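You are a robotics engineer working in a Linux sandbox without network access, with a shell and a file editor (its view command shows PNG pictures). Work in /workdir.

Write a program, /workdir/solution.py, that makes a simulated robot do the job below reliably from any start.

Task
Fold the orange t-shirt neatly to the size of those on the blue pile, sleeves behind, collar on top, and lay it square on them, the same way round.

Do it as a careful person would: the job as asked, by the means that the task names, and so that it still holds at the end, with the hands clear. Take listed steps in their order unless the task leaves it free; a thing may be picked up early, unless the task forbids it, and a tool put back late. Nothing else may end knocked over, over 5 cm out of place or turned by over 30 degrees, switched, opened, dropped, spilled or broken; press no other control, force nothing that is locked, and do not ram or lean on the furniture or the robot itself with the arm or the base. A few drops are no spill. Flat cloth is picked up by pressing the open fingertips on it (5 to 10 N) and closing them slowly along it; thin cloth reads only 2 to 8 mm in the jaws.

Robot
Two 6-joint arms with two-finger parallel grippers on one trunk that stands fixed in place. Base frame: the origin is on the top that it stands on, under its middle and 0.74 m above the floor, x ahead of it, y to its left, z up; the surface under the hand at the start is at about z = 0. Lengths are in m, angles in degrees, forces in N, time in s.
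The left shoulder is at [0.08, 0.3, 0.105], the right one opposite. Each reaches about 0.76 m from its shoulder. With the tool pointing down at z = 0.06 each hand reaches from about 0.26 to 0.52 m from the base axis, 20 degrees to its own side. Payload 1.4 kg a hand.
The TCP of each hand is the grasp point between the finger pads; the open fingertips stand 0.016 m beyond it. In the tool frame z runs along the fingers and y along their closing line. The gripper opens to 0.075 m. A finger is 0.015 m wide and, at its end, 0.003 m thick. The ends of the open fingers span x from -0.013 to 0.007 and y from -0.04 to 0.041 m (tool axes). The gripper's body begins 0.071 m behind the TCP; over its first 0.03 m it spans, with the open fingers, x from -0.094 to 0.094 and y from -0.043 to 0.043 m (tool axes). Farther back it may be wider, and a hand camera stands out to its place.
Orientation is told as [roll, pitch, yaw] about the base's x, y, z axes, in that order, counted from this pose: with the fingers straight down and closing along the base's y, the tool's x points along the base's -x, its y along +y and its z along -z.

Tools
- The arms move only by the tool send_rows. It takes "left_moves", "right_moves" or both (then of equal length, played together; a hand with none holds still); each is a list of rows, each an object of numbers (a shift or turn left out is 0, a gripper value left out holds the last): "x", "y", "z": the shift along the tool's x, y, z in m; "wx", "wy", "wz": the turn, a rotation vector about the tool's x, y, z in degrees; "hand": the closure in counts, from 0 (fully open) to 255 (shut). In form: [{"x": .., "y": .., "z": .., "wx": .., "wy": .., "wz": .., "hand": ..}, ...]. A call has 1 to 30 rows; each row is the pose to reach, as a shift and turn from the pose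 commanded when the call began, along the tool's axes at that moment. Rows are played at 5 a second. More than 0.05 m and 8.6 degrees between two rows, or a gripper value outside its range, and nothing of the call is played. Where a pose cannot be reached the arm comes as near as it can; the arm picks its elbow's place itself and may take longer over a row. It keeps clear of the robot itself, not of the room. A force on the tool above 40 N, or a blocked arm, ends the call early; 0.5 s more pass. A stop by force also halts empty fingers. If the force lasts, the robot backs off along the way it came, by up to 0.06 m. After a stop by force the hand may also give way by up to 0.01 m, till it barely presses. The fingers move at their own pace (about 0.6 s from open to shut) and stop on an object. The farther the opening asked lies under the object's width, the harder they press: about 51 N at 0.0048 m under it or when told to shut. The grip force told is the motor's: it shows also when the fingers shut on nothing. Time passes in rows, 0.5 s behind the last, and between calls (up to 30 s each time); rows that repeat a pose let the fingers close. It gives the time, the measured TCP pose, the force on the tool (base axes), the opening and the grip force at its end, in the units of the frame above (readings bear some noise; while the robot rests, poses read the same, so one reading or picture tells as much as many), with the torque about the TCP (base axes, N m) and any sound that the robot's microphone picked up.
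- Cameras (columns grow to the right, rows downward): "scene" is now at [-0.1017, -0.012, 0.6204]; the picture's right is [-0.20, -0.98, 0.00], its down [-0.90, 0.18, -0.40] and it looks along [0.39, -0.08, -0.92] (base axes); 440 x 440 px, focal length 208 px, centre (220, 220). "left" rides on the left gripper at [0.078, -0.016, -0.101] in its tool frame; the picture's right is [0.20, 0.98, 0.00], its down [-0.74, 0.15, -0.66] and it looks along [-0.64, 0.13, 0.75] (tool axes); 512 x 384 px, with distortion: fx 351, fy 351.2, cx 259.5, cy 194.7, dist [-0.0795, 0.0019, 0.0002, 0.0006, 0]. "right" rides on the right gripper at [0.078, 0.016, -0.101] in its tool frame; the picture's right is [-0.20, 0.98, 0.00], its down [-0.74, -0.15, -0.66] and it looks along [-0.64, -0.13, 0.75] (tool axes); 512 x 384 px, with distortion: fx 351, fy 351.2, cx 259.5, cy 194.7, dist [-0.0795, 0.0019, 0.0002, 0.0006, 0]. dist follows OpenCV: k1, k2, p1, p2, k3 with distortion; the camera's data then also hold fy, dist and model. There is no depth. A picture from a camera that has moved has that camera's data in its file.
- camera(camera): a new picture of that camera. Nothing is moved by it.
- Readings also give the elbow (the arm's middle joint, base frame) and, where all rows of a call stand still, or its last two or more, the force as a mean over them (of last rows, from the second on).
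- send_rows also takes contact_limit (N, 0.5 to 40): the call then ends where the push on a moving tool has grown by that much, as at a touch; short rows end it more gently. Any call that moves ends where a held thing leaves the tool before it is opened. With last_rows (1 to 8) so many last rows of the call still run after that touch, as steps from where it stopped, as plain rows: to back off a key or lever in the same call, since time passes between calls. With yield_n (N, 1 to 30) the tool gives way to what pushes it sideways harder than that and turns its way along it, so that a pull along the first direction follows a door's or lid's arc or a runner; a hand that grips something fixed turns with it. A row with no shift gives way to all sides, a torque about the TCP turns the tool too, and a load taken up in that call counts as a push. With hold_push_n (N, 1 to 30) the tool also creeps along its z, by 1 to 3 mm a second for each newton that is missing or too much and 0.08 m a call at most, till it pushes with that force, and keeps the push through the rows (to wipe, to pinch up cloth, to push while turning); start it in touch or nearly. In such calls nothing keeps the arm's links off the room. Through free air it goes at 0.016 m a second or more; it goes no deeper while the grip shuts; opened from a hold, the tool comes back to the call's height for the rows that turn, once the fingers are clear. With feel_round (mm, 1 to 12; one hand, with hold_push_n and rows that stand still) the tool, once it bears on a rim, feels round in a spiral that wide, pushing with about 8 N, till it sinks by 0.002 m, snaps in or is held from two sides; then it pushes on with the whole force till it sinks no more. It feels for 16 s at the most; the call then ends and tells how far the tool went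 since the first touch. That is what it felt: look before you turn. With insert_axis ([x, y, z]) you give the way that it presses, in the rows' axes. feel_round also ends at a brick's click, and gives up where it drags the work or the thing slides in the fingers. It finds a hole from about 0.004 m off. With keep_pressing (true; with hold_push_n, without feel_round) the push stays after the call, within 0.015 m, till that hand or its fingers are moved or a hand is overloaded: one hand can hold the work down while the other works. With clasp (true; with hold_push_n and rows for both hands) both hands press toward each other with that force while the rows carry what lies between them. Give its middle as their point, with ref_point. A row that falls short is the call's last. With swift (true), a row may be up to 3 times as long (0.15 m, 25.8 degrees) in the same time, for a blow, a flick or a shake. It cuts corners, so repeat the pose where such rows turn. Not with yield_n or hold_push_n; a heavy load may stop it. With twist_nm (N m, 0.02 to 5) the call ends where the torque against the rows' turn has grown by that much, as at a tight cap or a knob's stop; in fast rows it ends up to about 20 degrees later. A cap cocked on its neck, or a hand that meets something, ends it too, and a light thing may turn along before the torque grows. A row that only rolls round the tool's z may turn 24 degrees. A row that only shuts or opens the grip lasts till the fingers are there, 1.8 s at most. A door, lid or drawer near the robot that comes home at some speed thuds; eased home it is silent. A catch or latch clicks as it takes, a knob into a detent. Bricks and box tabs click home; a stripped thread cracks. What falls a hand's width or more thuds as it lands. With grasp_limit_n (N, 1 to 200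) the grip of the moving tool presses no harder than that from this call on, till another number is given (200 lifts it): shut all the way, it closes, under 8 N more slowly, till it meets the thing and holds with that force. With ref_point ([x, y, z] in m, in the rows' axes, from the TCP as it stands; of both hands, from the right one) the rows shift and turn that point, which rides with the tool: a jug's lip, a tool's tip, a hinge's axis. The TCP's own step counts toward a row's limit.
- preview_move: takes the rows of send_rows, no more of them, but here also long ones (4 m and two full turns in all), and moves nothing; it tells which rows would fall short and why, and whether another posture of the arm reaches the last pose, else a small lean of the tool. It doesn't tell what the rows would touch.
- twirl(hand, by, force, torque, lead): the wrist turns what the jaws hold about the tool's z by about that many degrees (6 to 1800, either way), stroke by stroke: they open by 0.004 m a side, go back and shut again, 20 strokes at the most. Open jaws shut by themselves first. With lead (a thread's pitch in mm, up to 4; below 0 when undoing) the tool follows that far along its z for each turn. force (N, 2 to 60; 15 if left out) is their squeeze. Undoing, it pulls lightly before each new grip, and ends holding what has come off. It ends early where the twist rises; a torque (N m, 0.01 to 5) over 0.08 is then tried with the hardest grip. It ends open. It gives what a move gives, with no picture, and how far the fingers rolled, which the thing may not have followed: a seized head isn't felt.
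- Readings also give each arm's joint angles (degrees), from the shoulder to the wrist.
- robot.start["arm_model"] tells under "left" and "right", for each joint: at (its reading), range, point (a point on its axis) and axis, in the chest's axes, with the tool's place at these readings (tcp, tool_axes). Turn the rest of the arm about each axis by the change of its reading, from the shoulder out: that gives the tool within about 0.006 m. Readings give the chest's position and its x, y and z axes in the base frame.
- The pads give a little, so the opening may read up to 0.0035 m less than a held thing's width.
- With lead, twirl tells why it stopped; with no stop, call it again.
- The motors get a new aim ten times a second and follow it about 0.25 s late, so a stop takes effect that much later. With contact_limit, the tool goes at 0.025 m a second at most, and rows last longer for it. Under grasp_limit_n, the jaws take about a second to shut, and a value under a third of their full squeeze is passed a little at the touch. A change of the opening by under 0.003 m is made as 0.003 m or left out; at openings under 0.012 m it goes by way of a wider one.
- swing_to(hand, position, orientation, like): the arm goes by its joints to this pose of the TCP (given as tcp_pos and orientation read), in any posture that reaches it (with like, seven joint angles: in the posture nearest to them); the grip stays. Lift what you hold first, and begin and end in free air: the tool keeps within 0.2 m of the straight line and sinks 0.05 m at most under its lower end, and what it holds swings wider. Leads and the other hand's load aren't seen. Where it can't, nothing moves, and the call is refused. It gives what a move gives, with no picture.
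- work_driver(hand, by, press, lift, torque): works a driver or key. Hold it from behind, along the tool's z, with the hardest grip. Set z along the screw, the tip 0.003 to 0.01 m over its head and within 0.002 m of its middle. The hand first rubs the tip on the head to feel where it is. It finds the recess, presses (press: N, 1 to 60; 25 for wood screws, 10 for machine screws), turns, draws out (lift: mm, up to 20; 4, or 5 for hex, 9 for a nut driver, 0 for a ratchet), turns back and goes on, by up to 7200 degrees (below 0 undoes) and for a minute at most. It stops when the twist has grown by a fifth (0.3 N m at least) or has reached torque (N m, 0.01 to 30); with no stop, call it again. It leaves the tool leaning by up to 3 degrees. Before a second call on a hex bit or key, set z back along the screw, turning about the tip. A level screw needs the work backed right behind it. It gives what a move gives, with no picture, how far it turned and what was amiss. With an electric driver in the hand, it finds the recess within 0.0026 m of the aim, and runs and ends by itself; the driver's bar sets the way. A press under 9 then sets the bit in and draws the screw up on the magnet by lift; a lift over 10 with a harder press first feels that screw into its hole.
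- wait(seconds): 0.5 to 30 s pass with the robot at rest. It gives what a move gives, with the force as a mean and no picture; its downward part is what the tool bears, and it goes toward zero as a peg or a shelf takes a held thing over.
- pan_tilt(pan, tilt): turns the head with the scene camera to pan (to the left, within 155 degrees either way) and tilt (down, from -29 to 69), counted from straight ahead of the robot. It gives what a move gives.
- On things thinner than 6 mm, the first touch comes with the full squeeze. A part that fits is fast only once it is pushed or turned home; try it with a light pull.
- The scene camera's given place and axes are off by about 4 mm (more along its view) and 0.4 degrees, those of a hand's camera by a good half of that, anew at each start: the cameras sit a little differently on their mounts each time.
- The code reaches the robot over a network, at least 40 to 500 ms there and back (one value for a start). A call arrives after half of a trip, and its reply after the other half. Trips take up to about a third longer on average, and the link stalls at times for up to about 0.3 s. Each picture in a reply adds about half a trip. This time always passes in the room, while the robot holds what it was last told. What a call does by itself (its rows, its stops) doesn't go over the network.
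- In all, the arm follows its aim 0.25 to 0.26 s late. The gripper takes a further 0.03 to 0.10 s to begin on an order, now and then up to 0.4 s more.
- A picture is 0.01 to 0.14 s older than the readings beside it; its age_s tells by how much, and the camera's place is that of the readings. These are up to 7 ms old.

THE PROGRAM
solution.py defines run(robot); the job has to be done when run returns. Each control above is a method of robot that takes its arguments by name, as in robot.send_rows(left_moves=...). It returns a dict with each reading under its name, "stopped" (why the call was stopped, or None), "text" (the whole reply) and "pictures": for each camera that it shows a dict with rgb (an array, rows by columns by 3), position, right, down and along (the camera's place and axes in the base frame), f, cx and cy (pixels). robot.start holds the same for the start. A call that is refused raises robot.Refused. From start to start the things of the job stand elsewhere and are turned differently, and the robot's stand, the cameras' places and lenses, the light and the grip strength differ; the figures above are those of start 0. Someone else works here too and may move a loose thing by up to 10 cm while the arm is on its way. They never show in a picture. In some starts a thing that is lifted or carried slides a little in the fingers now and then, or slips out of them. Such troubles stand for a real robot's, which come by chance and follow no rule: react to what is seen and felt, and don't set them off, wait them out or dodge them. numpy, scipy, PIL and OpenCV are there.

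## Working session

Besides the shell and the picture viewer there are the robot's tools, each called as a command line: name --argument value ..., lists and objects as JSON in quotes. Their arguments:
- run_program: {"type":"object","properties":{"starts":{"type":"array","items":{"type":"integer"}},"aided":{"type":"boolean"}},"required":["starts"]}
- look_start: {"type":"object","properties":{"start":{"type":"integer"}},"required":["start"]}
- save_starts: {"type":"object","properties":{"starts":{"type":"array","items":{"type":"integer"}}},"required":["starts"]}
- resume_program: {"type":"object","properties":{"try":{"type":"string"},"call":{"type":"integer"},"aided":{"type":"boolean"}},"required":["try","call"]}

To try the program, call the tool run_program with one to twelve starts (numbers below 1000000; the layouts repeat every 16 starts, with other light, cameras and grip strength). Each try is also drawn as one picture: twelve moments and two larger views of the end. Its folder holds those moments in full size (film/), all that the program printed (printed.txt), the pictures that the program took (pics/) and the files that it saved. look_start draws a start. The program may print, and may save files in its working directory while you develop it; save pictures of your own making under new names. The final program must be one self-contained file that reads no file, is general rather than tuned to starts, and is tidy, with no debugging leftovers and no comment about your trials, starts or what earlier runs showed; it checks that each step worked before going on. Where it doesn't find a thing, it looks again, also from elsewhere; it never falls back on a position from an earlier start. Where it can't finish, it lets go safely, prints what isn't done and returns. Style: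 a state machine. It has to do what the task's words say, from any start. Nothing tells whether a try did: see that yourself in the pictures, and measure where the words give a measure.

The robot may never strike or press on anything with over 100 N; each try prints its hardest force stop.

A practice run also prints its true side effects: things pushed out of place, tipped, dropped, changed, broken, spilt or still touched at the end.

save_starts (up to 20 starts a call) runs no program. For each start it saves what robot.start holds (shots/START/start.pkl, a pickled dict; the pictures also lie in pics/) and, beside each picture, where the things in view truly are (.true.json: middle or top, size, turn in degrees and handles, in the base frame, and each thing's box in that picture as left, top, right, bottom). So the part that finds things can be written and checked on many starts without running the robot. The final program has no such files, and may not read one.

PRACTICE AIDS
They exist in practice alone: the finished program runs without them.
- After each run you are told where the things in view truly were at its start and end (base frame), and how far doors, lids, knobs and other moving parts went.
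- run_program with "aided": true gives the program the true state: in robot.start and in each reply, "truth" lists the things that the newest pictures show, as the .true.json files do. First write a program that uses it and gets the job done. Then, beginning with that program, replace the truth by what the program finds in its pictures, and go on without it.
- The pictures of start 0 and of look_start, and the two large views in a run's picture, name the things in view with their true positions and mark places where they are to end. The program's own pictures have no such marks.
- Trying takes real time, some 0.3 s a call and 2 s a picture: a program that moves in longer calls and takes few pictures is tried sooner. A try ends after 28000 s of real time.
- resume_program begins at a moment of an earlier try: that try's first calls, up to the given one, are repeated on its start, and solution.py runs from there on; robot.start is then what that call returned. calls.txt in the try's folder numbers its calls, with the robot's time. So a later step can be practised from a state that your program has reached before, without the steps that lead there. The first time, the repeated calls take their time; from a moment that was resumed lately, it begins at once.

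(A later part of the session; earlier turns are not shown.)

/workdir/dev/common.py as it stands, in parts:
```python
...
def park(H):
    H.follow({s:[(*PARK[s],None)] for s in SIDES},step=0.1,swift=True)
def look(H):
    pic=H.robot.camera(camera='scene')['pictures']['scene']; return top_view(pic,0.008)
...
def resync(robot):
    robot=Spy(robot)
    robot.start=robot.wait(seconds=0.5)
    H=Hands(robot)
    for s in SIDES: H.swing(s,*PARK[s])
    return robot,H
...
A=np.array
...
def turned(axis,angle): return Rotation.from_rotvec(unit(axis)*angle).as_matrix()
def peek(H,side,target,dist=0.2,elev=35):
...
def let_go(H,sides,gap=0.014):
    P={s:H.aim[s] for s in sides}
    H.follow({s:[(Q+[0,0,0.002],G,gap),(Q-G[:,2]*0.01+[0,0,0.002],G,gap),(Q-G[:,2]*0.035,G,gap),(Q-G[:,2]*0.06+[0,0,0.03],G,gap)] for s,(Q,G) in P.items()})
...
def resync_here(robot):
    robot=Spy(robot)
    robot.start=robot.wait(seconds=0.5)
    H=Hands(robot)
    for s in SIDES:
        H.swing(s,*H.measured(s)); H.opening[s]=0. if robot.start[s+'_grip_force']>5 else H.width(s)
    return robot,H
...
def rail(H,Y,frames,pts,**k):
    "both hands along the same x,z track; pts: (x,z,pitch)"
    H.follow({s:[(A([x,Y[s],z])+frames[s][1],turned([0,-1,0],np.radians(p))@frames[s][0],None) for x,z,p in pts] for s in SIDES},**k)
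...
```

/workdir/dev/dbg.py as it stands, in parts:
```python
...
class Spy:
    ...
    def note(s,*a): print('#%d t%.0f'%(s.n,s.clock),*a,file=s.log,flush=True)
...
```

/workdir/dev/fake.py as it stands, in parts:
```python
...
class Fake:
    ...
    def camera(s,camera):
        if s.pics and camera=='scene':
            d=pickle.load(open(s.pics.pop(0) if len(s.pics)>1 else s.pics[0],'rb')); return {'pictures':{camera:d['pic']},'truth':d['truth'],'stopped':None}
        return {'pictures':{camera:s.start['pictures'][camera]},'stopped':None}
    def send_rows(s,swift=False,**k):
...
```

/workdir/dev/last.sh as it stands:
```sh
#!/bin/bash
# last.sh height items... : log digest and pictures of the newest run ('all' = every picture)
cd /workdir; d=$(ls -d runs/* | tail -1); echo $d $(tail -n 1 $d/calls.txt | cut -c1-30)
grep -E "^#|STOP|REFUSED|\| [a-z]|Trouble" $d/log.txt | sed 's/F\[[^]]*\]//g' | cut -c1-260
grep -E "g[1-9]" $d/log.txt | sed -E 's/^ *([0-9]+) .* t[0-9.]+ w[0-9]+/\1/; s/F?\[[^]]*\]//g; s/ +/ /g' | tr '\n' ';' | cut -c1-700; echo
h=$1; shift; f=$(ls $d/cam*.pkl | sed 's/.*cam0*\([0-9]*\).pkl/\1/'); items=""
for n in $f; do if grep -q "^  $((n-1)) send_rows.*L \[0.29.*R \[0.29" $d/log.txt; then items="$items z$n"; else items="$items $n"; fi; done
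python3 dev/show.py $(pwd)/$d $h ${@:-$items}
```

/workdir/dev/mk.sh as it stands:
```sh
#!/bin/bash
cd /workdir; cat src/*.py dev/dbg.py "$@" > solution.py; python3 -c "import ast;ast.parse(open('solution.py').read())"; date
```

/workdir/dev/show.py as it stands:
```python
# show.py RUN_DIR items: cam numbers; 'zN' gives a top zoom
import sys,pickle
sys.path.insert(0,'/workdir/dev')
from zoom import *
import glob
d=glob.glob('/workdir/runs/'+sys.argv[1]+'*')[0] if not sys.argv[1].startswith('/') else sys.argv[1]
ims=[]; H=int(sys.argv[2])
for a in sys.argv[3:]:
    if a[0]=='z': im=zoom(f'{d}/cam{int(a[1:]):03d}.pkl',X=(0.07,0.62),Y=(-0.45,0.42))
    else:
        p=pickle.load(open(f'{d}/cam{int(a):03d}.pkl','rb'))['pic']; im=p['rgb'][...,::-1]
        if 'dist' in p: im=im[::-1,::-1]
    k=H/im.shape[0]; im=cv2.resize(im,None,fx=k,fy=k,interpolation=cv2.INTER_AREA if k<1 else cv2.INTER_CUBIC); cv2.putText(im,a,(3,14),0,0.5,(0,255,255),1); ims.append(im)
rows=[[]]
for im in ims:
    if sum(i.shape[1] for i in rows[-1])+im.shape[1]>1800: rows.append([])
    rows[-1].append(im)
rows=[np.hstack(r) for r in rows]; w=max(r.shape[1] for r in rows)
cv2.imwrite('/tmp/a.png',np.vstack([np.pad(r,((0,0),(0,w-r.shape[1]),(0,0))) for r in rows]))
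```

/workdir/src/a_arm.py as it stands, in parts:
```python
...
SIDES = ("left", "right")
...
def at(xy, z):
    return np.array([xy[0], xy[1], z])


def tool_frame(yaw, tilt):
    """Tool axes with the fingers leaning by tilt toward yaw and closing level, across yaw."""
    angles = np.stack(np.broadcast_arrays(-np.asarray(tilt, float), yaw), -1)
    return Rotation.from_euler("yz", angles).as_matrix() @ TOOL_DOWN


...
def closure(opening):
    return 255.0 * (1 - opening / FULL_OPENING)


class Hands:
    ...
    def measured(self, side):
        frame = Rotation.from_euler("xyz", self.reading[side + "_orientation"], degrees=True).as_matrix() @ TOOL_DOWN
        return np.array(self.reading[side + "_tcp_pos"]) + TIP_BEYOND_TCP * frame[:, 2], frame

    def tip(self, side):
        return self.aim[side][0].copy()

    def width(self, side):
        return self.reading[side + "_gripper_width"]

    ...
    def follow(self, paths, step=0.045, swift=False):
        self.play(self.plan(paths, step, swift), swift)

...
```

View /tmp/a.png

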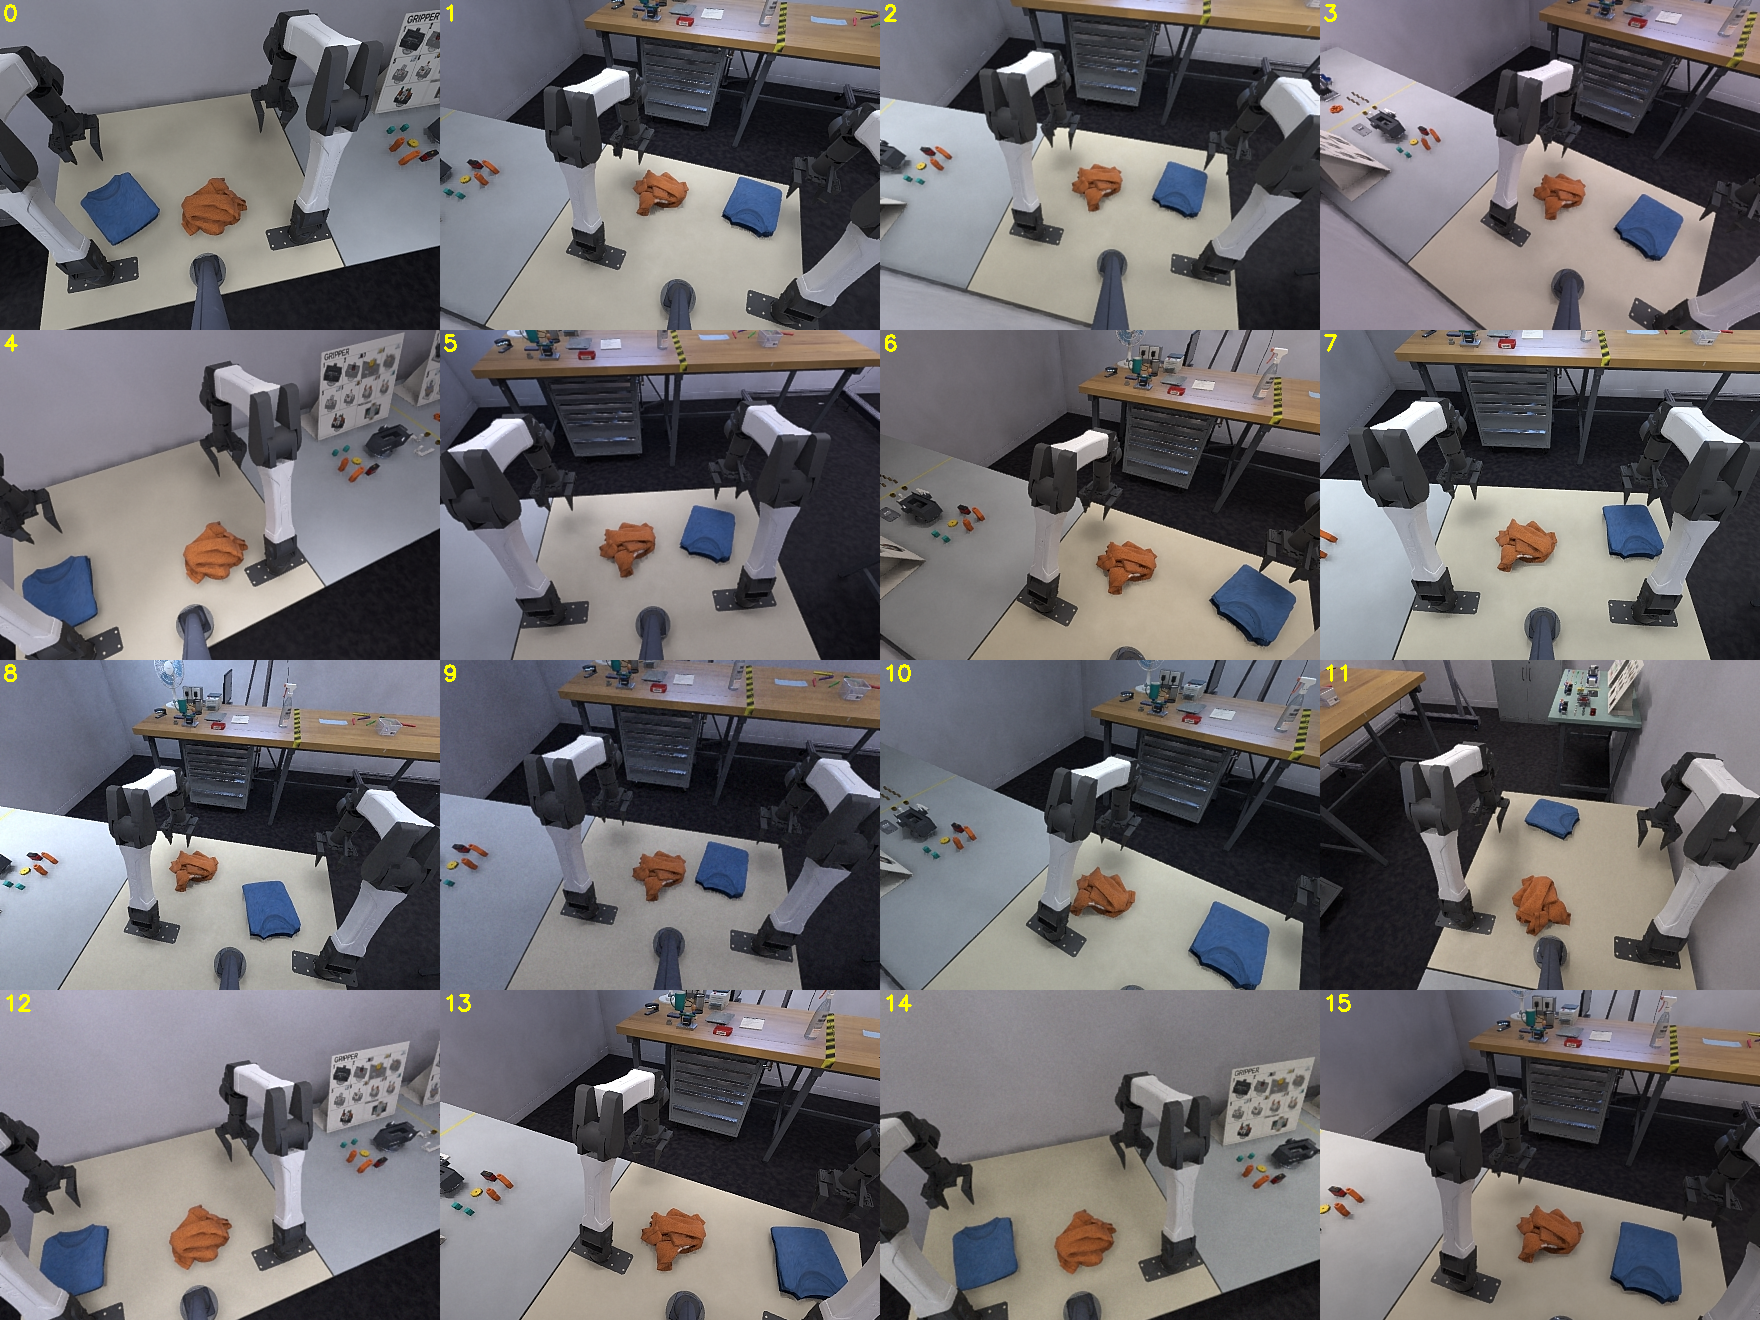

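```bash
cd /workdir && cat > dev/exp8.py <<'E'
def run(robot):
    robot,H=resync_here(robot)
    try:
        P={s:H.tip(s) for s in SIDES}
        H.follow({s:[(P[s]+[0,0.1,0],None,None)] for s in SIDES})
        P={s:H.tip(s) for s in SIDES}
        for d in np.arange(-0.02,0.085,0.015):
            H.follow({'left':[(P['left']+[0,d/2,0],None,None)]*2,'right':[(P['right']-[0,d/2,0],None,None)]*2})
            m={s:H.measured(s)[0] for s in SIDES}
            robot.note('cmd %.3f meas %.4f'%(np.linalg.norm(H.tip('left')-H.tip('right')),np.linalg.norm(m['left']-m['right'])),H.reading['left_ft_force'],H.reading['right_ft_force'],H.width('left'),H.width('right'))
            if round(d*1000) in (-20,25,70): robot.camera(camera='scene')
    except Exception as e:
        robot.note('EXC',traceback.format_exc()); print('EXC',e)
E
dev/mk.sh dev/common.py dev/exp8.py
```

```text
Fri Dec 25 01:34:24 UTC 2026
```

resume_program --try "019_start11" --call 60 --aided true

```text
start 11: the program ran to its end; ended at 109 s after 15 calls; force stops 0; side effects: trial tee is still touched; picture: runs/023_start11/film.png
truly, at the start (base frame, m): orange t-shirt middle [0.16, 0.06, 0.028], its own corners (two of the hem, then the upper outer ends) [[0.184, 0.121, 0.002], [0.094, 0.101, 0.002], [0.064, 0.074, 0.001], [0.246, 0.096, 0.001]], the middle of its top edge [0.13, -0.037, 0.002], 21% lying open; folded blue t-shirt middle [0.587, 0.073, 0.031], turned 165.0 degrees; folded blue t-shirt middle [0.587, 0.064, 0.01], turned 162.0 degrees
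truly, at the end (base frame, m): orange t-shirt middle [0.42, -0.067, 0.278], its own corners (two of the hem, then the upper outer ends) [[0.43, -0.276, 0.413], [0.407, -0.272, 0.138], [0.397, 0.028, 0.041], [0.45, 0.041, 0.357]], the middle of its top edge [0.4, 0.125, 0.283], 13% lying open; folded blue t-shirt middle [0.587, 0.073, 0.031], turned 165.0 degrees; folded blue t-shirt middle [0.587, 0.064, 0.01], turned 162.0 degrees
```

```bash
cd /workdir && dev/last.sh 440
```

```text
runs/023_start11 75 108.8 s send_rows
#5 t102 cmd 0.336 meas 0.3350 [-1.6, 2.1, -2.9] [0.5, -0.2, 0.0] 0.0021 0.0029
#7 t103 cmd 0.351 meas 0.3468 [4.2, -4.1, 7.3] [-2.9, 0.5, -7.2] 0.0021 0.0029
#8 t104 cmd 0.366 meas 0.3564 [0.1, -2.0, 0.2] [1.6, 2.2, 1.5] 0.0021 0.0029
#9 t105 cmd 0.381 meas 0.3652 [0.7, -3.2, 2.2] [1.9, 2.1, 6.4] 0.0021 0.0029
#11 t106 cmd 0.396 meas 0.3715 [0.8, -3.3, 2.5] [1.9, 2.4, 3.0] 0.0021 0.0029
#12 t107 cmd 0.411 meas 0.3783 [-0.9, -3.5, -2.4] [2.1, 5.1, 3.8] 0.0023 0.0029
#13 t108 cmd 0.426 meas 0.3840 [1.7, -5.7, 1.1] [2.0, 4.6, 3.5] 0.0023 0.0029
#15 t109 cmd 0.441 meas 0.3892 [1.0, -6.4, 0.8] [-0.2, 5.5, -2.2] 0.0023 0.0029
2 L w0.0021 g47;3 R w0.0029 g50;4 L w0.0021 g46 R w0.0029 g50 n=3;5 L w0.0021 g46 R w0.0029 g50 n=2;7 L w0.0021 g46 R w0.0029 g50 n=2;8 L w0.0021 g46 R w0.0029 g50 n=2;9 L w0.0021 g46 R w0.0029 g50 n=2;11 L w0.0021 g47 R w0.0029 g50 n=2;12 L w0.0023 g47 R w0.0029 g50 n=2;13 L w0.0023 g46 R w0.0029 g50 n=2;15 L w0.0023 g47 R w0.0029 g50 n=2;
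```

View /tmp/a.png

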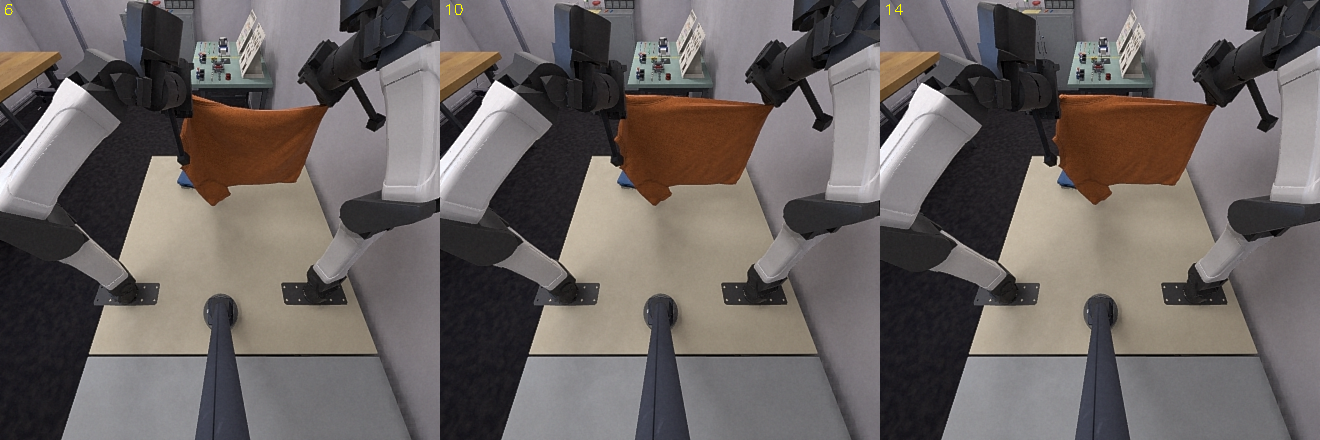

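```bash
cd /workdir && cat > dev/exp8.py <<'E'
def run(robot):
    robot,H=resync_here(robot)
    try:
        Y={'left':0.265,'right':-0.1}
        fr={s:(turned([0,-1,0],np.radians(-60))@H.aim[s][1],A([0,0,0.03 if s=='right' else 0])) for s in SIDES}
        rail(H,Y,fr,[(0.42,0.41,60)])
        rail(H,Y,fr,[(0.54,0.37,65),(0.52,0.33,60),(0.28,0.08,10),(0.215,0.02,0),(0.205,0.005,-10)])
        let_go(H,SIDES,0.02)
        park(H); look(H)
    except Exception as e:
        robot.note('EXC',traceback.format_exc()); print('EXC',e)
E
dev/mk.sh dev/common.py dev/exp8.py
```

```text
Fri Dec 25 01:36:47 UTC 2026
```

resume_program --try "019_start11" --call 60 --aided true

```text
start 11: the program ran to its end; ended at 109 s after 8 calls; force stops 0; side effects: none; picture: runs/024_start11/film.png
truly, at the start (base frame, m): orange t-shirt middle [0.16, 0.06, 0.028], its own corners (two of the hem, then the upper outer ends) [[0.184, 0.121, 0.002], [0.094, 0.101, 0.002], [0.064, 0.074, 0.001], [0.246, 0.096, 0.001]], the middle of its top edge [0.13, -0.037, 0.002], 21% lying open; folded blue t-shirt middle [0.587, 0.073, 0.031], turned 165.0 degrees; folded blue t-shirt middle [0.587, 0.064, 0.01], turned 162.0 degrees
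truly, at the end (base frame, m): orange t-shirt middle [0.313, 0.098, 0.006], its own corners (two of the hem, then the upper outer ends) [[0.213, -0.128, 0.012], [0.44, -0.113, 0.002], [0.487, 0.206, 0.001], [0.286, 0.193, 0.008]], the middle of its top edge [0.278, 0.292, 0.002], 78% lying open; folded blue t-shirt middle [0.587, 0.073, 0.031], turned 165.0 degrees
```

```bash
cd /workdir && dev/last.sh 500
```

```text
runs/024_start11 68 108.7 s camera
2 L w0.0021 g47;3 R w0.0029 g50;4 L w0.0021 g47 R w0.0029 g49 n=7;5 L w0.0023 g47 R w0.0027 g49 n=19;
```

View /tmp/a.png

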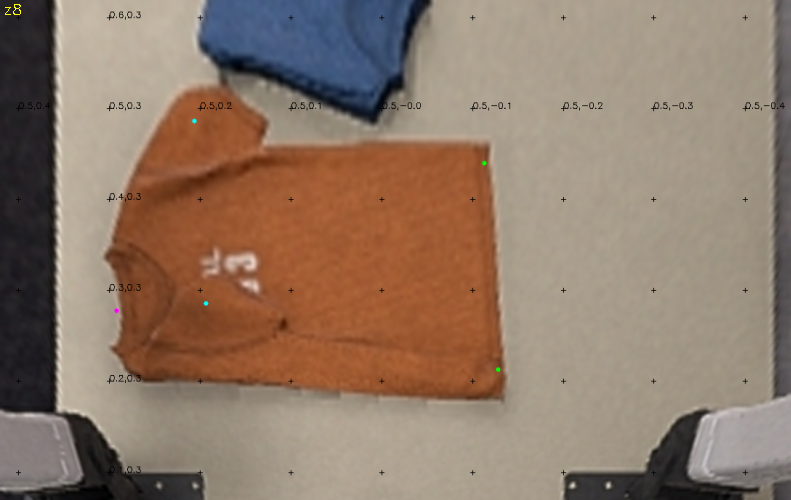

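```bash
cd /workdir && cat >> dev/common.py <<'E'
def pinch4(H,G,op=0.04,z=-0.008,cams=False):
    "G: side->(held point, inward dir or None, frame); with inward the inner finger stays where it lands"
    def P(s,o): p,n,F=G[s]; return p if n is None else p-n*o/2
    H.follow({s:[(at(P(s,op),0.08),G[s][2],op)] for s in G},step=0.1,swift=True)
    H.follow({s:[(at(P(s,op),zz),None,None) for zz in (0.035,z+0.012,z,z)] for s in G})
    H.robot.note('touch',{s:(H.measured(s)[0].round(4).tolist(),H.reading[s+'_ft_force'][2]) for s in G})
    if cams:
        for s in G: H.robot.camera(camera=s)
    H.follow({s:[(at(P(s,o*op),z+dz),None,o*op) for dz,o in ((0.0007,.75),(0.0014,.5),(0.002,.25),(0.003,0),(0.004,0),(0.005,0),(0.008,0),(0.012,0),(0.035,0))] for s in G})
    if cams:
        for s in G: H.robot.camera(camera=s)
    H.robot.note('held',{s:H.width(s) for s in G})
E
cat > dev/exp9.py <<'E'
def run(robot):
    robot,H=resync(robot)
    try:
        F={'left':tool_frame(-np.pi/2,0.),'right':tool_frame(np.pi/2,0.)}
        pinch4(H,{'left':(A([0.373,0.265]),None,F['left']),'right':(A([0.385,-0.103]),None,F['right'])},cams=True)
        Y={'left':0.186,'right':-0.186}; fr={s:(F[s],A([0,0,0])) for s in SIDES}
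        H.follow({s:[(at(H.tip(s),0.1),None,None)] for s in SIDES})
        rail(H,Y,fr,[(0.42,0.39,60)])
        rail(H,Y,fr,[(0.42,z,60) for z in (0.29,0.39,0.29,0.39,0.39)],step=0.14,swift=True)
        robot.camera(camera='scene')
        rail(H,Y,fr,[(0.5,0.35,65),(0.48,0.31,60),(0.24,0.08,10),(0.18,0.02,0),(0.17,0.005,-10)])
        let_go(H,SIDES,0.02)
        park(H); look(H)
    except Exception as e:
        robot.note('EXC',traceback.format_exc()); print('EXC',e)
E
dev/mk.sh dev/common.py dev/exp9.py; python3 dev/fake.py 11; tail -5 /tmp/fk_start11/log.txt
```

```text
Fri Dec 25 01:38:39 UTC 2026
11 clock 17
  14 camera t10.6 w0 scene
  15 send_rows t14.3 w0 L [0.17277, 0.186, 0.02076] F[0.0, -0.2, -0.3] w0.0030 g50 R [0.17277, -0.186, 0.02076] F[-0.1, -0.1, -0.7] w0.0030 g50 n=15 | 
  16 send_rows t16.0 w0 L [0.18319, 0.186, 0.10985] F[0.0, -0.2, -0.3] w0.0200 g50 R [0.18319, -0.186, 0.10985] F[-0.1, -0.1, -0.7] w0.0200 g50 n=5 | 
  17 send_rows t17.5 w0 L [0.29323, 0.33, 0.23451] F[0.0, -0.2, -0.3] w0.0200 g50 R [0.29323, -0.33, 0.23451] F[-0.1, -0.1, -0.7] w0.0200 g50 n=4 | 
  18 camera t17.5 w0 scene
```

resume_program --try "024_start11" --call 68 --aided true

```text
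start 11: the program ran to its end; ended at 129 s after 18 calls; force stops 0; side effects: none; picture: runs/025_start11/film.png
truly, at the start (base frame, m): orange t-shirt middle [0.16, 0.06, 0.028], its own corners (two of the hem, then the upper outer ends) [[0.184, 0.121, 0.002], [0.094, 0.101, 0.002], [0.064, 0.074, 0.001], [0.246, 0.096, 0.001]], the middle of its top edge [0.13, -0.037, 0.002], 21% lying open; folded blue t-shirt middle [0.587, 0.073, 0.031], turned 165.0 degrees; folded blue t-shirt middle [0.587, 0.064, 0.01], turned 162.0 degrees
truly, at the end (base frame, m): orange t-shirt middle [0.28, 0.023, 0.005], its own corners (two of the hem, then the upper outer ends) [[0.397, -0.2, 0.002], [0.215, -0.197, 0.007], [0.318, 0.14, 0.006], [0.446, 0.108, 0.001]], the middle of its top edge [0.245, 0.216, 0.002], 72% lying open; folded blue t-shirt middle [0.587, 0.073, 0.031], turned 165.0 degrees
```

```bash
cd /workdir && dev/last.sh 400
```

```text
runs/025_start11 86 129.2 s camera
#5 t114 touch {'left': ([0.3737, 0.2641, 0.0015], 6.1), 'right': ([0.3856, -0.1017, 0.0052], 8.5)}
#10 t118 held {'left': 0.0034, 'right': 0.0032}
8 L w0.0034 g19 R w0.0032 g19 n=9;11 L w0.0034 g19 R w0.0032 g19 n=2;12 L w0.0034 g20 R w0.0029 g18 n=8;13 L w0.0034 g19 R w0.0029 g17 n=5;15 L w0.0034 g18 R w0.0027 g16 n=15;
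```

View /tmp/a.png

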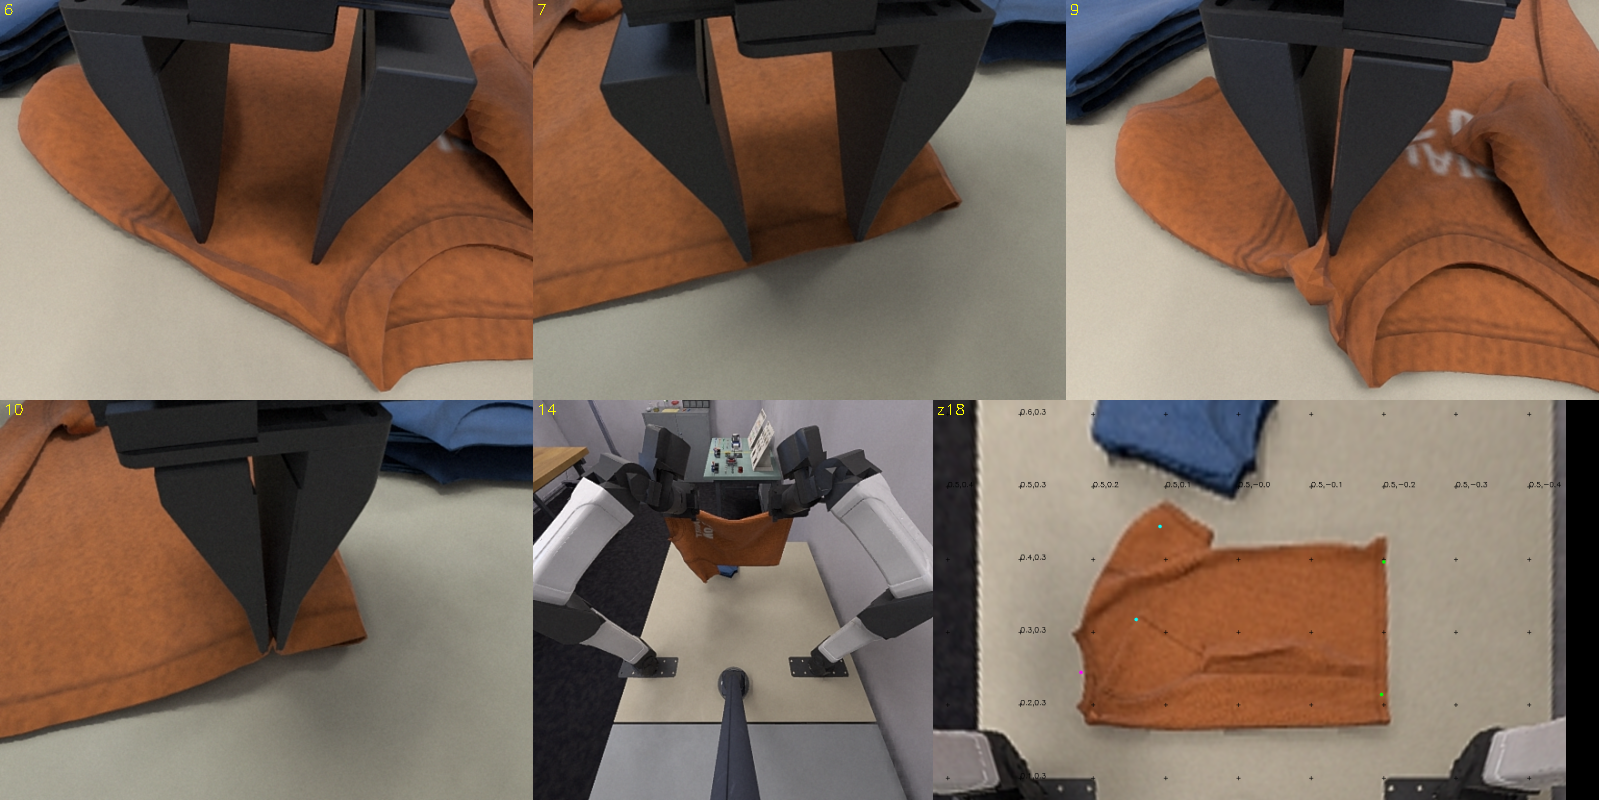

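```bash
cd /workdir && python3 - <<'E'
s=open('dev/common.py').read()
a=s.index("    H.follow({s:[(at(P(s,o*op),z+dz),None,o*op) for dz,o in ((0.0007,.75)")
b=s.index("    if cams:",a)
s=s[:a]+"""    os_=[o for o in np.arange(op-0.009,0.0135,-0.009)]+[0.013]
    H.follow({s:[(at(P(s,o),z),None,o) for o in os_]+[(at(P(s,0.013),z),None,0.)]+[(at(P(s,0.),z+dz),None,0.) for dz in (0.004,0.01,0.02)] for s in G})
"""+s[b:]
open('dev/common.py','w').write(s)
E
cat > dev/exp9.py <<'E'
def run(robot):
    robot,H=resync(robot)
    try:
        n=A([-1.,0]); xf=0.342
        F={'left':tool_frame(-np.pi/2,0.),'right':tool_frame(np.pi/2,0.)}
        E={'left':A([0.466,0.097]),'right':A([0.41,-0.19])}
        G={s:(E[s]+n*0.024,n,F[s]) for s in SIDES}
        pinch4(H,G,op=0.036,cams=True)
        path={}
        for s in SIDES:
            p=H.tip(s)[:2]; r=p[0]-xf-0.004; pe={'left':0,'right':30}[s]
            path[s]=[(A([p[0]-r*(1-np.cos(a)),p[1],0.012+0.8*r*np.sin(a)]),turned([0,-1,0],np.radians(pe)*a/np.pi)@F[s],None) for a in np.radians([30,60,90,120,150,180])]
        H.follow(path,step=0.03)
        for s in SIDES: robot.camera(camera=s)
        let_go(H,SIDES,0.02)
        park(H); look(H)
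    except Exception as e:
        robot.note('EXC',traceback.format_exc()); print('EXC',e)
E
dev/mk.sh dev/common.py dev/exp9.py; python3 dev/fake.py 11; tail -3 /tmp/fk_start11/log.txt
```

```text
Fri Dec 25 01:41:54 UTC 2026
11 clock 11
  14 send_rows t9.9 w0 L [0.25, 0.097, 0.118] F[0.0, -0.2, -0.3] w0.0200 g50 R [0.268, -0.19, 0.10782] F[-0.1, -0.1, -0.7] w0.0200 g50 n=5 | 
  15 send_rows t11.4 w0 L [0.29324, 0.33, 0.2345] F[0.0, -0.2, -0.3] w0.0200 g50 R [0.29324, -0.33, 0.2345] F[-0.1, -0.1, -0.7] w0.0200 g50 n=4 | 
  16 camera t11.4 w0 scene
```

resume_program --try "025_start11" --call 86 --aided true

```text
start 11: the program ran to its end; ended at 149 s after 16 calls; force stops 0; side effects: none; picture: runs/026_start11/film.png
truly, at the start (base frame, m): orange t-shirt middle [0.16, 0.06, 0.028], its own corners (two of the hem, then the upper outer ends) [[0.184, 0.121, 0.002], [0.094, 0.101, 0.002], [0.064, 0.074, 0.001], [0.246, 0.096, 0.001]], the middle of its top edge [0.13, -0.037, 0.002], 21% lying open; folded blue t-shirt middle [0.587, 0.073, 0.031], turned 165.0 degrees; folded blue t-shirt middle [0.587, 0.064, 0.01], turned 162.0 degrees
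truly, at the end (base frame, m): orange t-shirt middle [0.264, 0.02, 0.008], its own corners (two of the hem, then the upper outer ends) [[0.319, -0.207, 0.011], [0.223, -0.2, 0.007], [0.324, 0.137, 0.005], [0.264, 0.103, 0.031]], the middle of its top edge [0.252, 0.213, 0.002], 54% lying open; folded blue t-shirt middle [0.587, 0.073, 0.031], turned 165.0 degrees
```

```bash
cd /workdir && dev/last.sh 330
```

```text
runs/026_start11 102 148.4 s camera
#5 t135 touch {'left': ([0.4588, 0.0963, 0.0044], 6.2), 'right': ([0.4046, -0.1895, 0.0033], 7.5)}
#10 t142 held {'left': 0.0034, 'right': 0.0027}
8 L w0.0034 g8 R w0.0027 g10 n=7;11 L w0.0034 g8 R w0.0029 g10 n=12;
```

View /tmp/a.png

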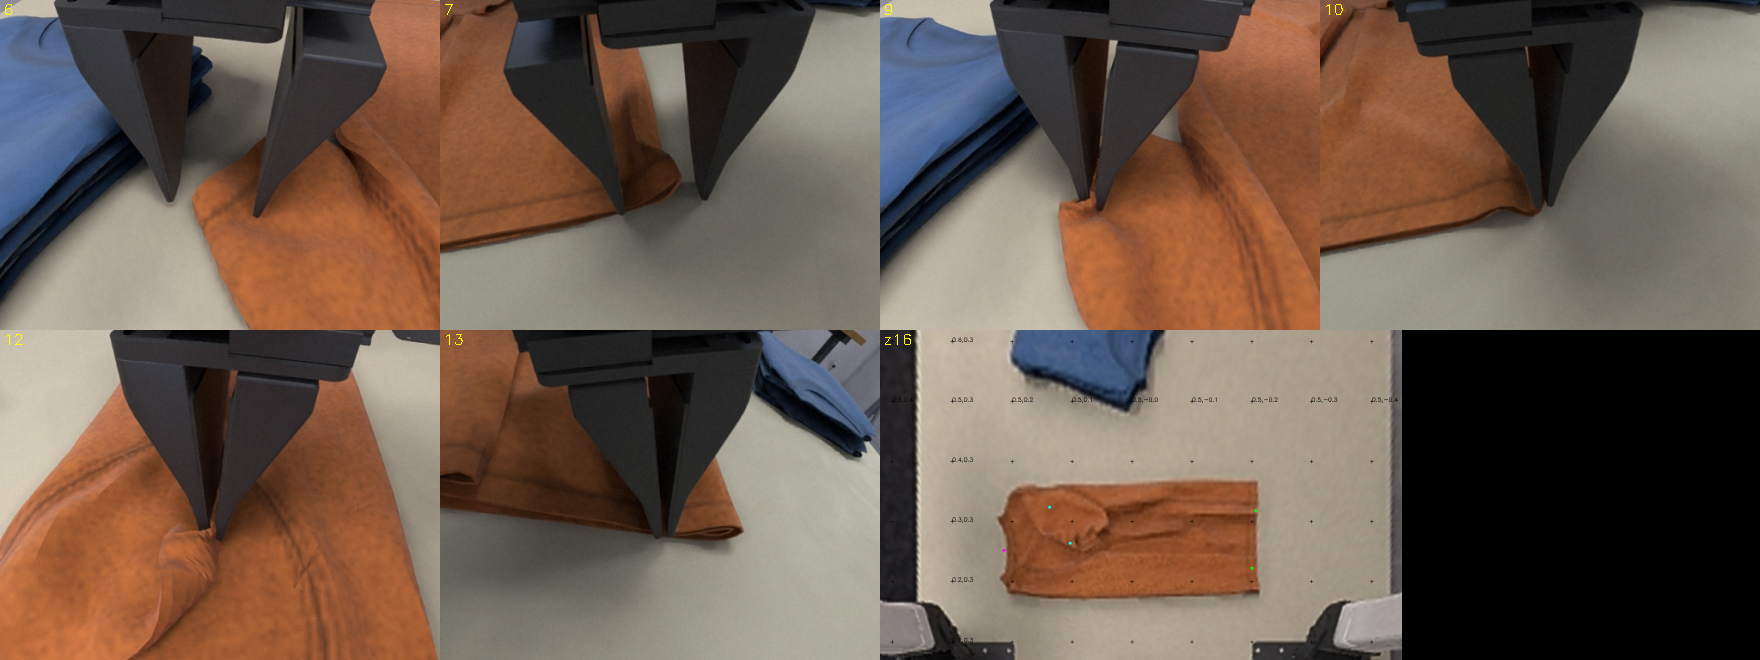

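```bash
cd /workdir && cat > dev/exp8.py <<'E'
def run(robot):
    out=[]
    def go(seq,move=False,**k):
        r=robot.send_rows(left_moves=[{'hand':float(closure(o)),'z':(0.001*(i+1)*(-1 if i%2 else 1) if move else 0)} for i,o in enumerate(seq)],**k)
        return r
    tests={'a':[[.03,.02,.01,0,0,0]],'b':[[.027,.018,.013,0,0,0]],'c':[[.027,.018,.013],[0,0]],'d':[[.028,.016,.006,0,0,0]],'e':[[0,0]],'f':[[.03,.024,.018,.012,.006,0,0,0]],'g':[[.03,.02,.01,0],[0]]}
    for name,calls in tests.items():
        for move in (False,True):
            res=[]
            for rep in range(3):
                r0=go([.036,.036])
                for c in calls: r=go(c,move)
                res.append((r['left_gripper_width'],round(r['left_grip_force']),round(r['clock']-r0['clock'],1)))
            print(name,move,res)
    for lim in (30,45):
        r0=go([.036,.036],grasp_limit_n=200); r=go([0],grasp_limit_n=lim); print('lim',lim,r['left_gripper_width'],r['left_grip_force'],r['clock']-r0['clock'])
E
dev/mk.sh dev/common.py dev/exp8.py
```

```text
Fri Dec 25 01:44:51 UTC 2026
```

resume_program --try "026_start11" --call 102 --aided true

```text
start 11: the program ran to its end; ended at 288 s after 100 calls; force stops 0; side effects: none; picture: runs/027_start11/film.png
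truly, at the start (base frame, m): orange t-shirt middle [0.16, 0.06, 0.028], its own corners (two of the hem, then the upper outer ends) [[0.184, 0.121, 0.002], [0.094, 0.101, 0.002], [0.064, 0.074, 0.001], [0.246, 0.096, 0.001]], the middle of its top edge [0.13, -0.037, 0.002], 21% lying open; folded blue t-shirt middle [0.587, 0.073, 0.031], turned 165.0 degrees; folded blue t-shirt middle [0.587, 0.064, 0.01], turned 162.0 degrees
truly, at the end (base frame, m): orange t-shirt middle [0.264, 0.02, 0.008], its own corners (two of the hem, then the upper outer ends) [[0.319, -0.207, 0.011], [0.223, -0.2, 0.007], [0.324, 0.137, 0.005], [0.264, 0.103, 0.031]], the middle of its top edge [0.252, 0.213, 0.002], 54% lying open
a False [(0.0, 39, 2.1), (0.0, 42, 2.6), (0.0, 42, 1.9)]
a True [(0.0, 43, 1.8), (0.0, 42, 1.8), (0.0, 43, 1.8)]
b False [(0.0, 42, 2.4), (0.0, 42, 2.0), (0.0, 43, 2.4)]
b True [(0.0, 39, 1.8), (0.0, 42, 1.8), (0.0, 42, 1.8)]
c False [(0.0, 42, 2.6), (0.0, 43, 2.5), (0.0, 43, 2.6)]
c True [(0.0, 42, 2.2), (0.0, 42, 2.1), (0.0, 42, 2.2)]
d False [(0.0, 42, 1.9), (0.0, 42, 1.8), (0.0, 42, 2.0)]
d True [(0.0, 41, 1.8), (0.0, 42, 1.8), (0.0164, 0, 0.9)]
e False [(0.0, 40, 1.2), (0.0, 42, 1.2), (0.0, 42, 1.2)]
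e True [(0.0, 42, 1.0), (0.0, 42, 1.0), (0.0, 43, 1.0)]
f False [(0.0, 43, 2.4), (0.0, 42, 2.4), (0.0, 42, 2.4)]
f True [(0.0118, 0, 1.4), (0.0, 38, 1.8), (0.0, 42, 1.8)]
g False [(0.0, 42, 2.1), (0.0, 42, 2.4), (0.0, 42, 2.2)]
g True [(0.0, 39, 2.2), (0.0, 42, 2.1), (0.0, 43, 2.2)]
lim 30 0.0 0.0 2.0
lim 45 0.0 31.4 1.8000000000000114
```

```bash
cd /workdir && cut -c1-200 runs/026_start11/log.txt | sed -n 4,12p; cut -c1-200 runs/025_start11/log.txt | sed -n 4,11p; grep -v "send_rows$" runs/027_start11/calls.txt | tail -8 | cut -c1-300; sed -n 90,96p runs/026_start11/calls.txt | cut -c1-400; grep -h -B1 -E "g[1-9][0-9]? .*n=" runs/0{19,20,21}*/log.txt | cut -c1-150 | head -20
```

```text
  4 send_rows t133.4 w2 L [0.4581, 0.0974, 0.0949] F[-9.9, 6.2, -4.7] w0.0359 g0 R [0.4038, -0.1895, 0.095] F[-8.6, -5.0, -3.1] w0.0359 g0 n=4
  5 send_rows t134.8 w5 L [0.458, 0.0968, 0.0204] F[8.1, -5.3, 6.2] w0.0359 g0 R [0.4045, -0.1896, 0.0193] F[1.9, 2.0, 7.5] w0.0357 g0 n=4
#5 t135 touch {'left': ([0.4588, 0.0963, 0.0044], 6.2), 'right': ([0.4046, -0.1895, 0.0033], 7.5)}
  6 camera t134.8 w6 left oc [[0.398, -0.2, 0.001], [0.215, -0.197, 0.007], [0.318, 0.14, 0.006], [0.446, 0.108, 0.0]] neck [0.245, 0.216, 0.002] open 0.72 top 0.024
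  7 camera t134.8 w7 right oc [[0.398, -0.2, 0.001], [0.215, -0.197, 0.007], [0.318, 0.14, 0.006], [0.446, 0.108, 0.0]] neck [0.245, 0.216, 0.002] open 0.72 top 0.024
  8 send_rows t141.9 w31 L [0.4424, 0.1003, 0.0259] F[-3.3, 2.5, -2.6] w0.0034 g8 R [0.387, -0.192, 0.0252] F[-1.3, -0.1, -1.6] w0.0027 g10 n=7
  9 camera t141.9 w32 left oc [[0.389, -0.204, 0.005], [0.222, -0.2, 0.007], [0.325, 0.137, 0.007], [0.453, 0.111, 0.001]] neck [0.252, 0.213, 0.002] open 0.71 top 0.026
  10 camera t141.9 w33 right oc [[0.389, -0.204, 0.005], [0.222, -0.2, 0.007], [0.325, 0.137, 0.007], [0.453, 0.111, 0.001]] neck [0.252, 0.213, 0.002] open 0.71 top 0.026
#10 t142 held {'left': 0.0034, 'right': 0.0027}
  4 send_rows t112.8 w2 L [0.3703, 0.2649, 0.0976] F[-1.0, 1.0, 1.9] w0.0395 g0 R [0.3848, -0.104, 0.092] F[-5.5, -4.1, -2.6] w0.0401 g0 n=4
  5 send_rows t114.2 w5 L [0.3736, 0.2641, 0.0175] F[2.0, -0.9, 6.1] w0.0395 g0 R [0.3855, -0.1018, 0.0212] F[3.6, 4.0, 8.5] w0.0399 g0 n=4
#5 t114 touch {'left': ([0.3737, 0.2641, 0.0015], 6.1), 'right': ([0.3856, -0.1017, 0.0052], 8.5)}
  6 camera t114.2 w7 left oc [[0.213, -0.128, 0.012], [0.441, -0.113, 0.002], [0.487, 0.206, 0.001], [0.286, 0.193, 0.008]] neck [0.278, 0.292, 0.002] open 0.78 top 0.031
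  7 camera t114.2 w8 right oc [[0.213, -0.128, 0.012], [0.441, -0.113, 0.002], [0.487, 0.206, 0.001], [0.286, 0.193, 0.008]] neck [0.278, 0.292, 0.002] open 0.78 top 0.031
  8 send_rows t117.5 w20 L [0.373, 0.2659, 0.04] F[-3.7, 0.7, -3.5] w0.0034 g19 R [0.3843, -0.1043, 0.0401] F[-2.9, -0.9, -2.8] w0.0032 g19 n=9
  9 camera t117.5 w21 left oc [[0.218, -0.125, 0.011], [0.415, -0.115, 0.002], [0.483, 0.209, 0.001], [0.298, 0.195, 0.01]] neck [0.299, 0.295, 0.002] open 0.73 top 0.04
  10 camera t117.5 w22 right oc [[0.218, -0.125, 0.011], [0.415, -0.115, 0.002], [0.483, 0.209, 0.001], [0.298, 0.195, 0.01]] neck [0.299, 0.295, 0.002] open 0.73 top 0.04
89 131.9 s swing_to
92 134.9 s camera
93 135.1 s camera
95 142.0 s camera
96 142.1 s camera
98 145.2 s camera
99 145.3 s camera
102 148.4 s camera
90 133.4 s send_rows
91 134.8 s send_rows
92 134.9 s camera
93 135.1 s camera
94 141.9 s send_rows
95 142.0 s camera
96 142.1 s camera
  5 send_rows t87.7 w22 L [0.4039, 0.0656, 0.0187] F[5.6, -4.3, 6.7] w0.0407 g0 n=4
  6 send_rows t89.9 w38 L [0.3894, 0.0583, 0.0204] F[1.0, -1.2, 0.9] w0.0021 g47 n=8
#6 t90 -9.99999999999999
  7 send_rows t91.2 w44 L [0.3876, 0.0577, 0.1148] F[-7.0, 5.6, -5.1] w0.0021 g46 R [0.1922, -0.1863, 0.1149] F[0.2, 0.1, -1.6] w0.0029 g50 n=3
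  8 send_rows t94.3 w56 L [0.403, 0.0009, 0.4104] F[-0.1, 0.6, -0.2] w0.0021 g46 R [0.4045, -0.3553, 0.4464] F[3.1, -0.7, 8.6] w0.0029 g50 n=11
  9 send_rows t96.5 w64 L [0.4066, -0.0036, 0.4062] F[0.7, -0.2, -1.7] w0.0021 g47 R [0.4048, -0.3592, 0.448] F[-1.5, 0.7, -4.5] w0.0029 g50 n=5
  10 camera t96.5 w65 scene oc [[0.426, -0.356, 0.418], [0.43, -0.377, 0.139], [0.398, -0.064, 0.038], [0.457, -0.053, 0.347]] neck [0.395, 0.018, 0.2
  11 send_rows t101.0 w85 L [0.1957, -0.004, 0.0248] F[-3.6, 4.3, 0.4] w0.0021 g46 R [0.1956, -0.3574, 0.0498] F[1.6, -1.1, 1.5] w0.0027 g50 n=19
--
  5 send_rows t109.8 w5 L [0.3653, -0.0021, 0.0197] F[3.6, -5.8, 6.9] w0.0353 g0 R [0.3841, -0.3531, 0.0232] F[-0.4, 11.4, 6.7] w0.0349 g0 n=4
  6 send_rows t112.0 w13 L [0.3659, -0.0003, 0.0222] F[-0.9, 1.4, -0.4] w0.0034 g14 R [0.3813, -0.3505, 0.0266] F[-2.0, 11.0, 1.4] w0.0019 g55 n=8
  7 send_rows t113.2 w18 L [0.3656, 0.002, 0.1105] F[-8.0, 7.2, -5.6] w0.0034 g15 R [0.3785, -0.3413, 0.1033] F[-0.7, 6.5, -6.6] w0.0019 g55 n=3
  8 send_rows t115.4 w27 L [0.4057, 0.0071, 0.3924] F[-4.0, 9.3, -10.6] w0.0034 g14 R [0.4079, -0.3381, 0.3712] F[4.6, 7.6, 2.1] w0.0019 g55 n=8
  9 send_rows t117.1 w32 L [0.4083, 0.0029, 0.3937] F[-2.7, 6.9, -8.8] w0.0034 g14 R [0.4109, -0.3409, 0.3781] F[-1.5, 10.2, -5.4] w0.0019 g55 n=5
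  10 camera t117.1 w33 scene oc [[0.453, -0.313, 0.108], [0.444, -0.337, 0.275], [0.459, -0.007, 0.247], [0.378, -0.013, 0.067]] neck [0.441, 0.034, 0
  11 send_rows t118.6 w38 L [0.492, 0.0027, 0.3606] F[-3.4, 5.6, -6.9] w0.0034 g14 R [0.4749, -0.3462, 0.3813] F[6.1, 0.7, 6.6] w0.0019 g55 n=18 STOP 
--
  5 send_rows t109.9 w6 L [0.3654, -0.002, 0.0196] F[3.5, -5.3, 7.0] w0.0349 g0 R [0.3803, -0.356, 0.0231] F[2.7, 0.7, 11.4] w0.0344 g0 n=4
  6 send_rows t112.1 w16 L [0.3657, -0.0011, 0.0228] F[-2.6, 3.3, -0.8] w0.0038 g6 R [0.3839, -0.3565, 0.0238] F[-3.7, 0.3, 0.2] w0.0000 g42 n=8
  7 send_rows t113.2 w21 L [0.3657, 0.0014, 0.1121] F[1.3, -2.0, -2.7] w0.0038 g6 R [0.3768, -0.356, 0.1111] F[-1.0, -0.7, -3.0] w0.0000 g42 n=3
```

```bash
cd /workdir && python3 - <<'E'
s=open('dev/common.py').read()
a=s.index("    os_=[o for o in np.arange(op-0.009")
b=s.index("    if cams:",a)
s=s[:a]+"""    os_=[o for o in np.arange(op-0.009,0.0155,-0.009)]+[0.015]
    H.follow({s:[(at(P(s,o),z+0.0005*(i+1)),None,o) for i,o in enumerate(os_)] for s in G})
    H.follow({s:[(at(P(s,0.),z+dz),None,0.) for dz in (0.002,0.003,0.004,0.01,0.02)] for s in G})
"""+s[b:]
open('dev/common.py','w').write(s)
E
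cat > dev/exp9.py <<'E'
def run(robot):
    robot,H=resync(robot)
    try:
        n=A([0,1.]); s='right'
        F=tool_frame(0.,0.)
        pinch4(H,{s:(A([0.27,-0.207])+n*0.025,n,F)},op=0.038)
        p=H.tip(s)[:2]; q=A([0.268,0.175])
        H.follow({s:[(at(p+(q-p)*t,z),None,None) for t,z in ((0.05,0.05),(0.25,0.12),(0.5,0.155))]},step=0.04)
        robot.camera(camera='scene'); robot.camera(camera='left')
        H.follow({s:[(at(p+(q-p)*t,z),None,None) for t,z in ((0.75,0.12),(0.93,0.06),(1,0.03))]},step=0.04)
        let_go(H,[s],0.02)
        park(H); look(H); peek(H,'left',A([0.27,0.11,0.02]),dist=0.3,elev=35)
    except Exception as e:
        robot.note('EXC',traceback.format_exc()); print('EXC',e)
E
dev/mk.sh dev/common.py dev/exp9.py; python3 dev/fake.py 11; tail -3 /tmp/fk_start11/log.txt
```

```text
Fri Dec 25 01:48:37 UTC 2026
11 clock 15
  14 camera t13.6 w0 scene
  15 send_rows t14.9 w0 L [0.20449, 0.2383, 0.11027] F[0.0, -0.2, -0.3] w0.0750 g50 n=3 | 
  16 camera t14.9 w0 left
```

resume_program --try "026_start11" --call 102 --aided true

```text
start 11: the program ran to its end; ended at 166 s after 16 calls; force stops 0; side effects: none; picture: runs/028_start11/film.png
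truly, at the start (base frame, m): orange t-shirt middle [0.16, 0.06, 0.028], its own corners (two of the hem, then the upper outer ends) [[0.184, 0.121, 0.002], [0.094, 0.101, 0.002], [0.064, 0.074, 0.001], [0.246, 0.096, 0.001]], the middle of its top edge [0.13, -0.037, 0.002], 21% lying open; folded blue t-shirt middle [0.587, 0.073, 0.031], turned 165.0 degrees; folded blue t-shirt middle [0.587, 0.064, 0.01], turned 162.0 degrees
truly, at the end (base frame, m): orange t-shirt middle [0.265, 0.087, 0.014], its own corners (two of the hem, then the upper outer ends) [[0.315, 0.078, 0.016], [0.242, 0.141, 0.027], [0.324, 0.142, 0.005], [0.26, 0.112, 0.019]], the middle of its top edge [0.252, 0.218, 0.002], 30% lying open; folded blue t-shirt middle [0.587, 0.073, 0.031], turned 165.0 degrees; folded blue t-shirt middle [0.587, 0.064, 0.01], turned 162.0 degrees
```

```bash
cd /workdir && dev/last.sh 400
```

```text
runs/028_start11 118 166.2 s camera
#5 t154 touch {'right': ([0.2716, -0.1994, 0.0013], 7.7)}
#7 t157 held {'right': 0.0025}
6 R w0.0137 g1 n=3;7 R w0.0025 g18 n=5;8 R w0.0025 g18 n=8;11 R w0.0025 g18 n=7;
```

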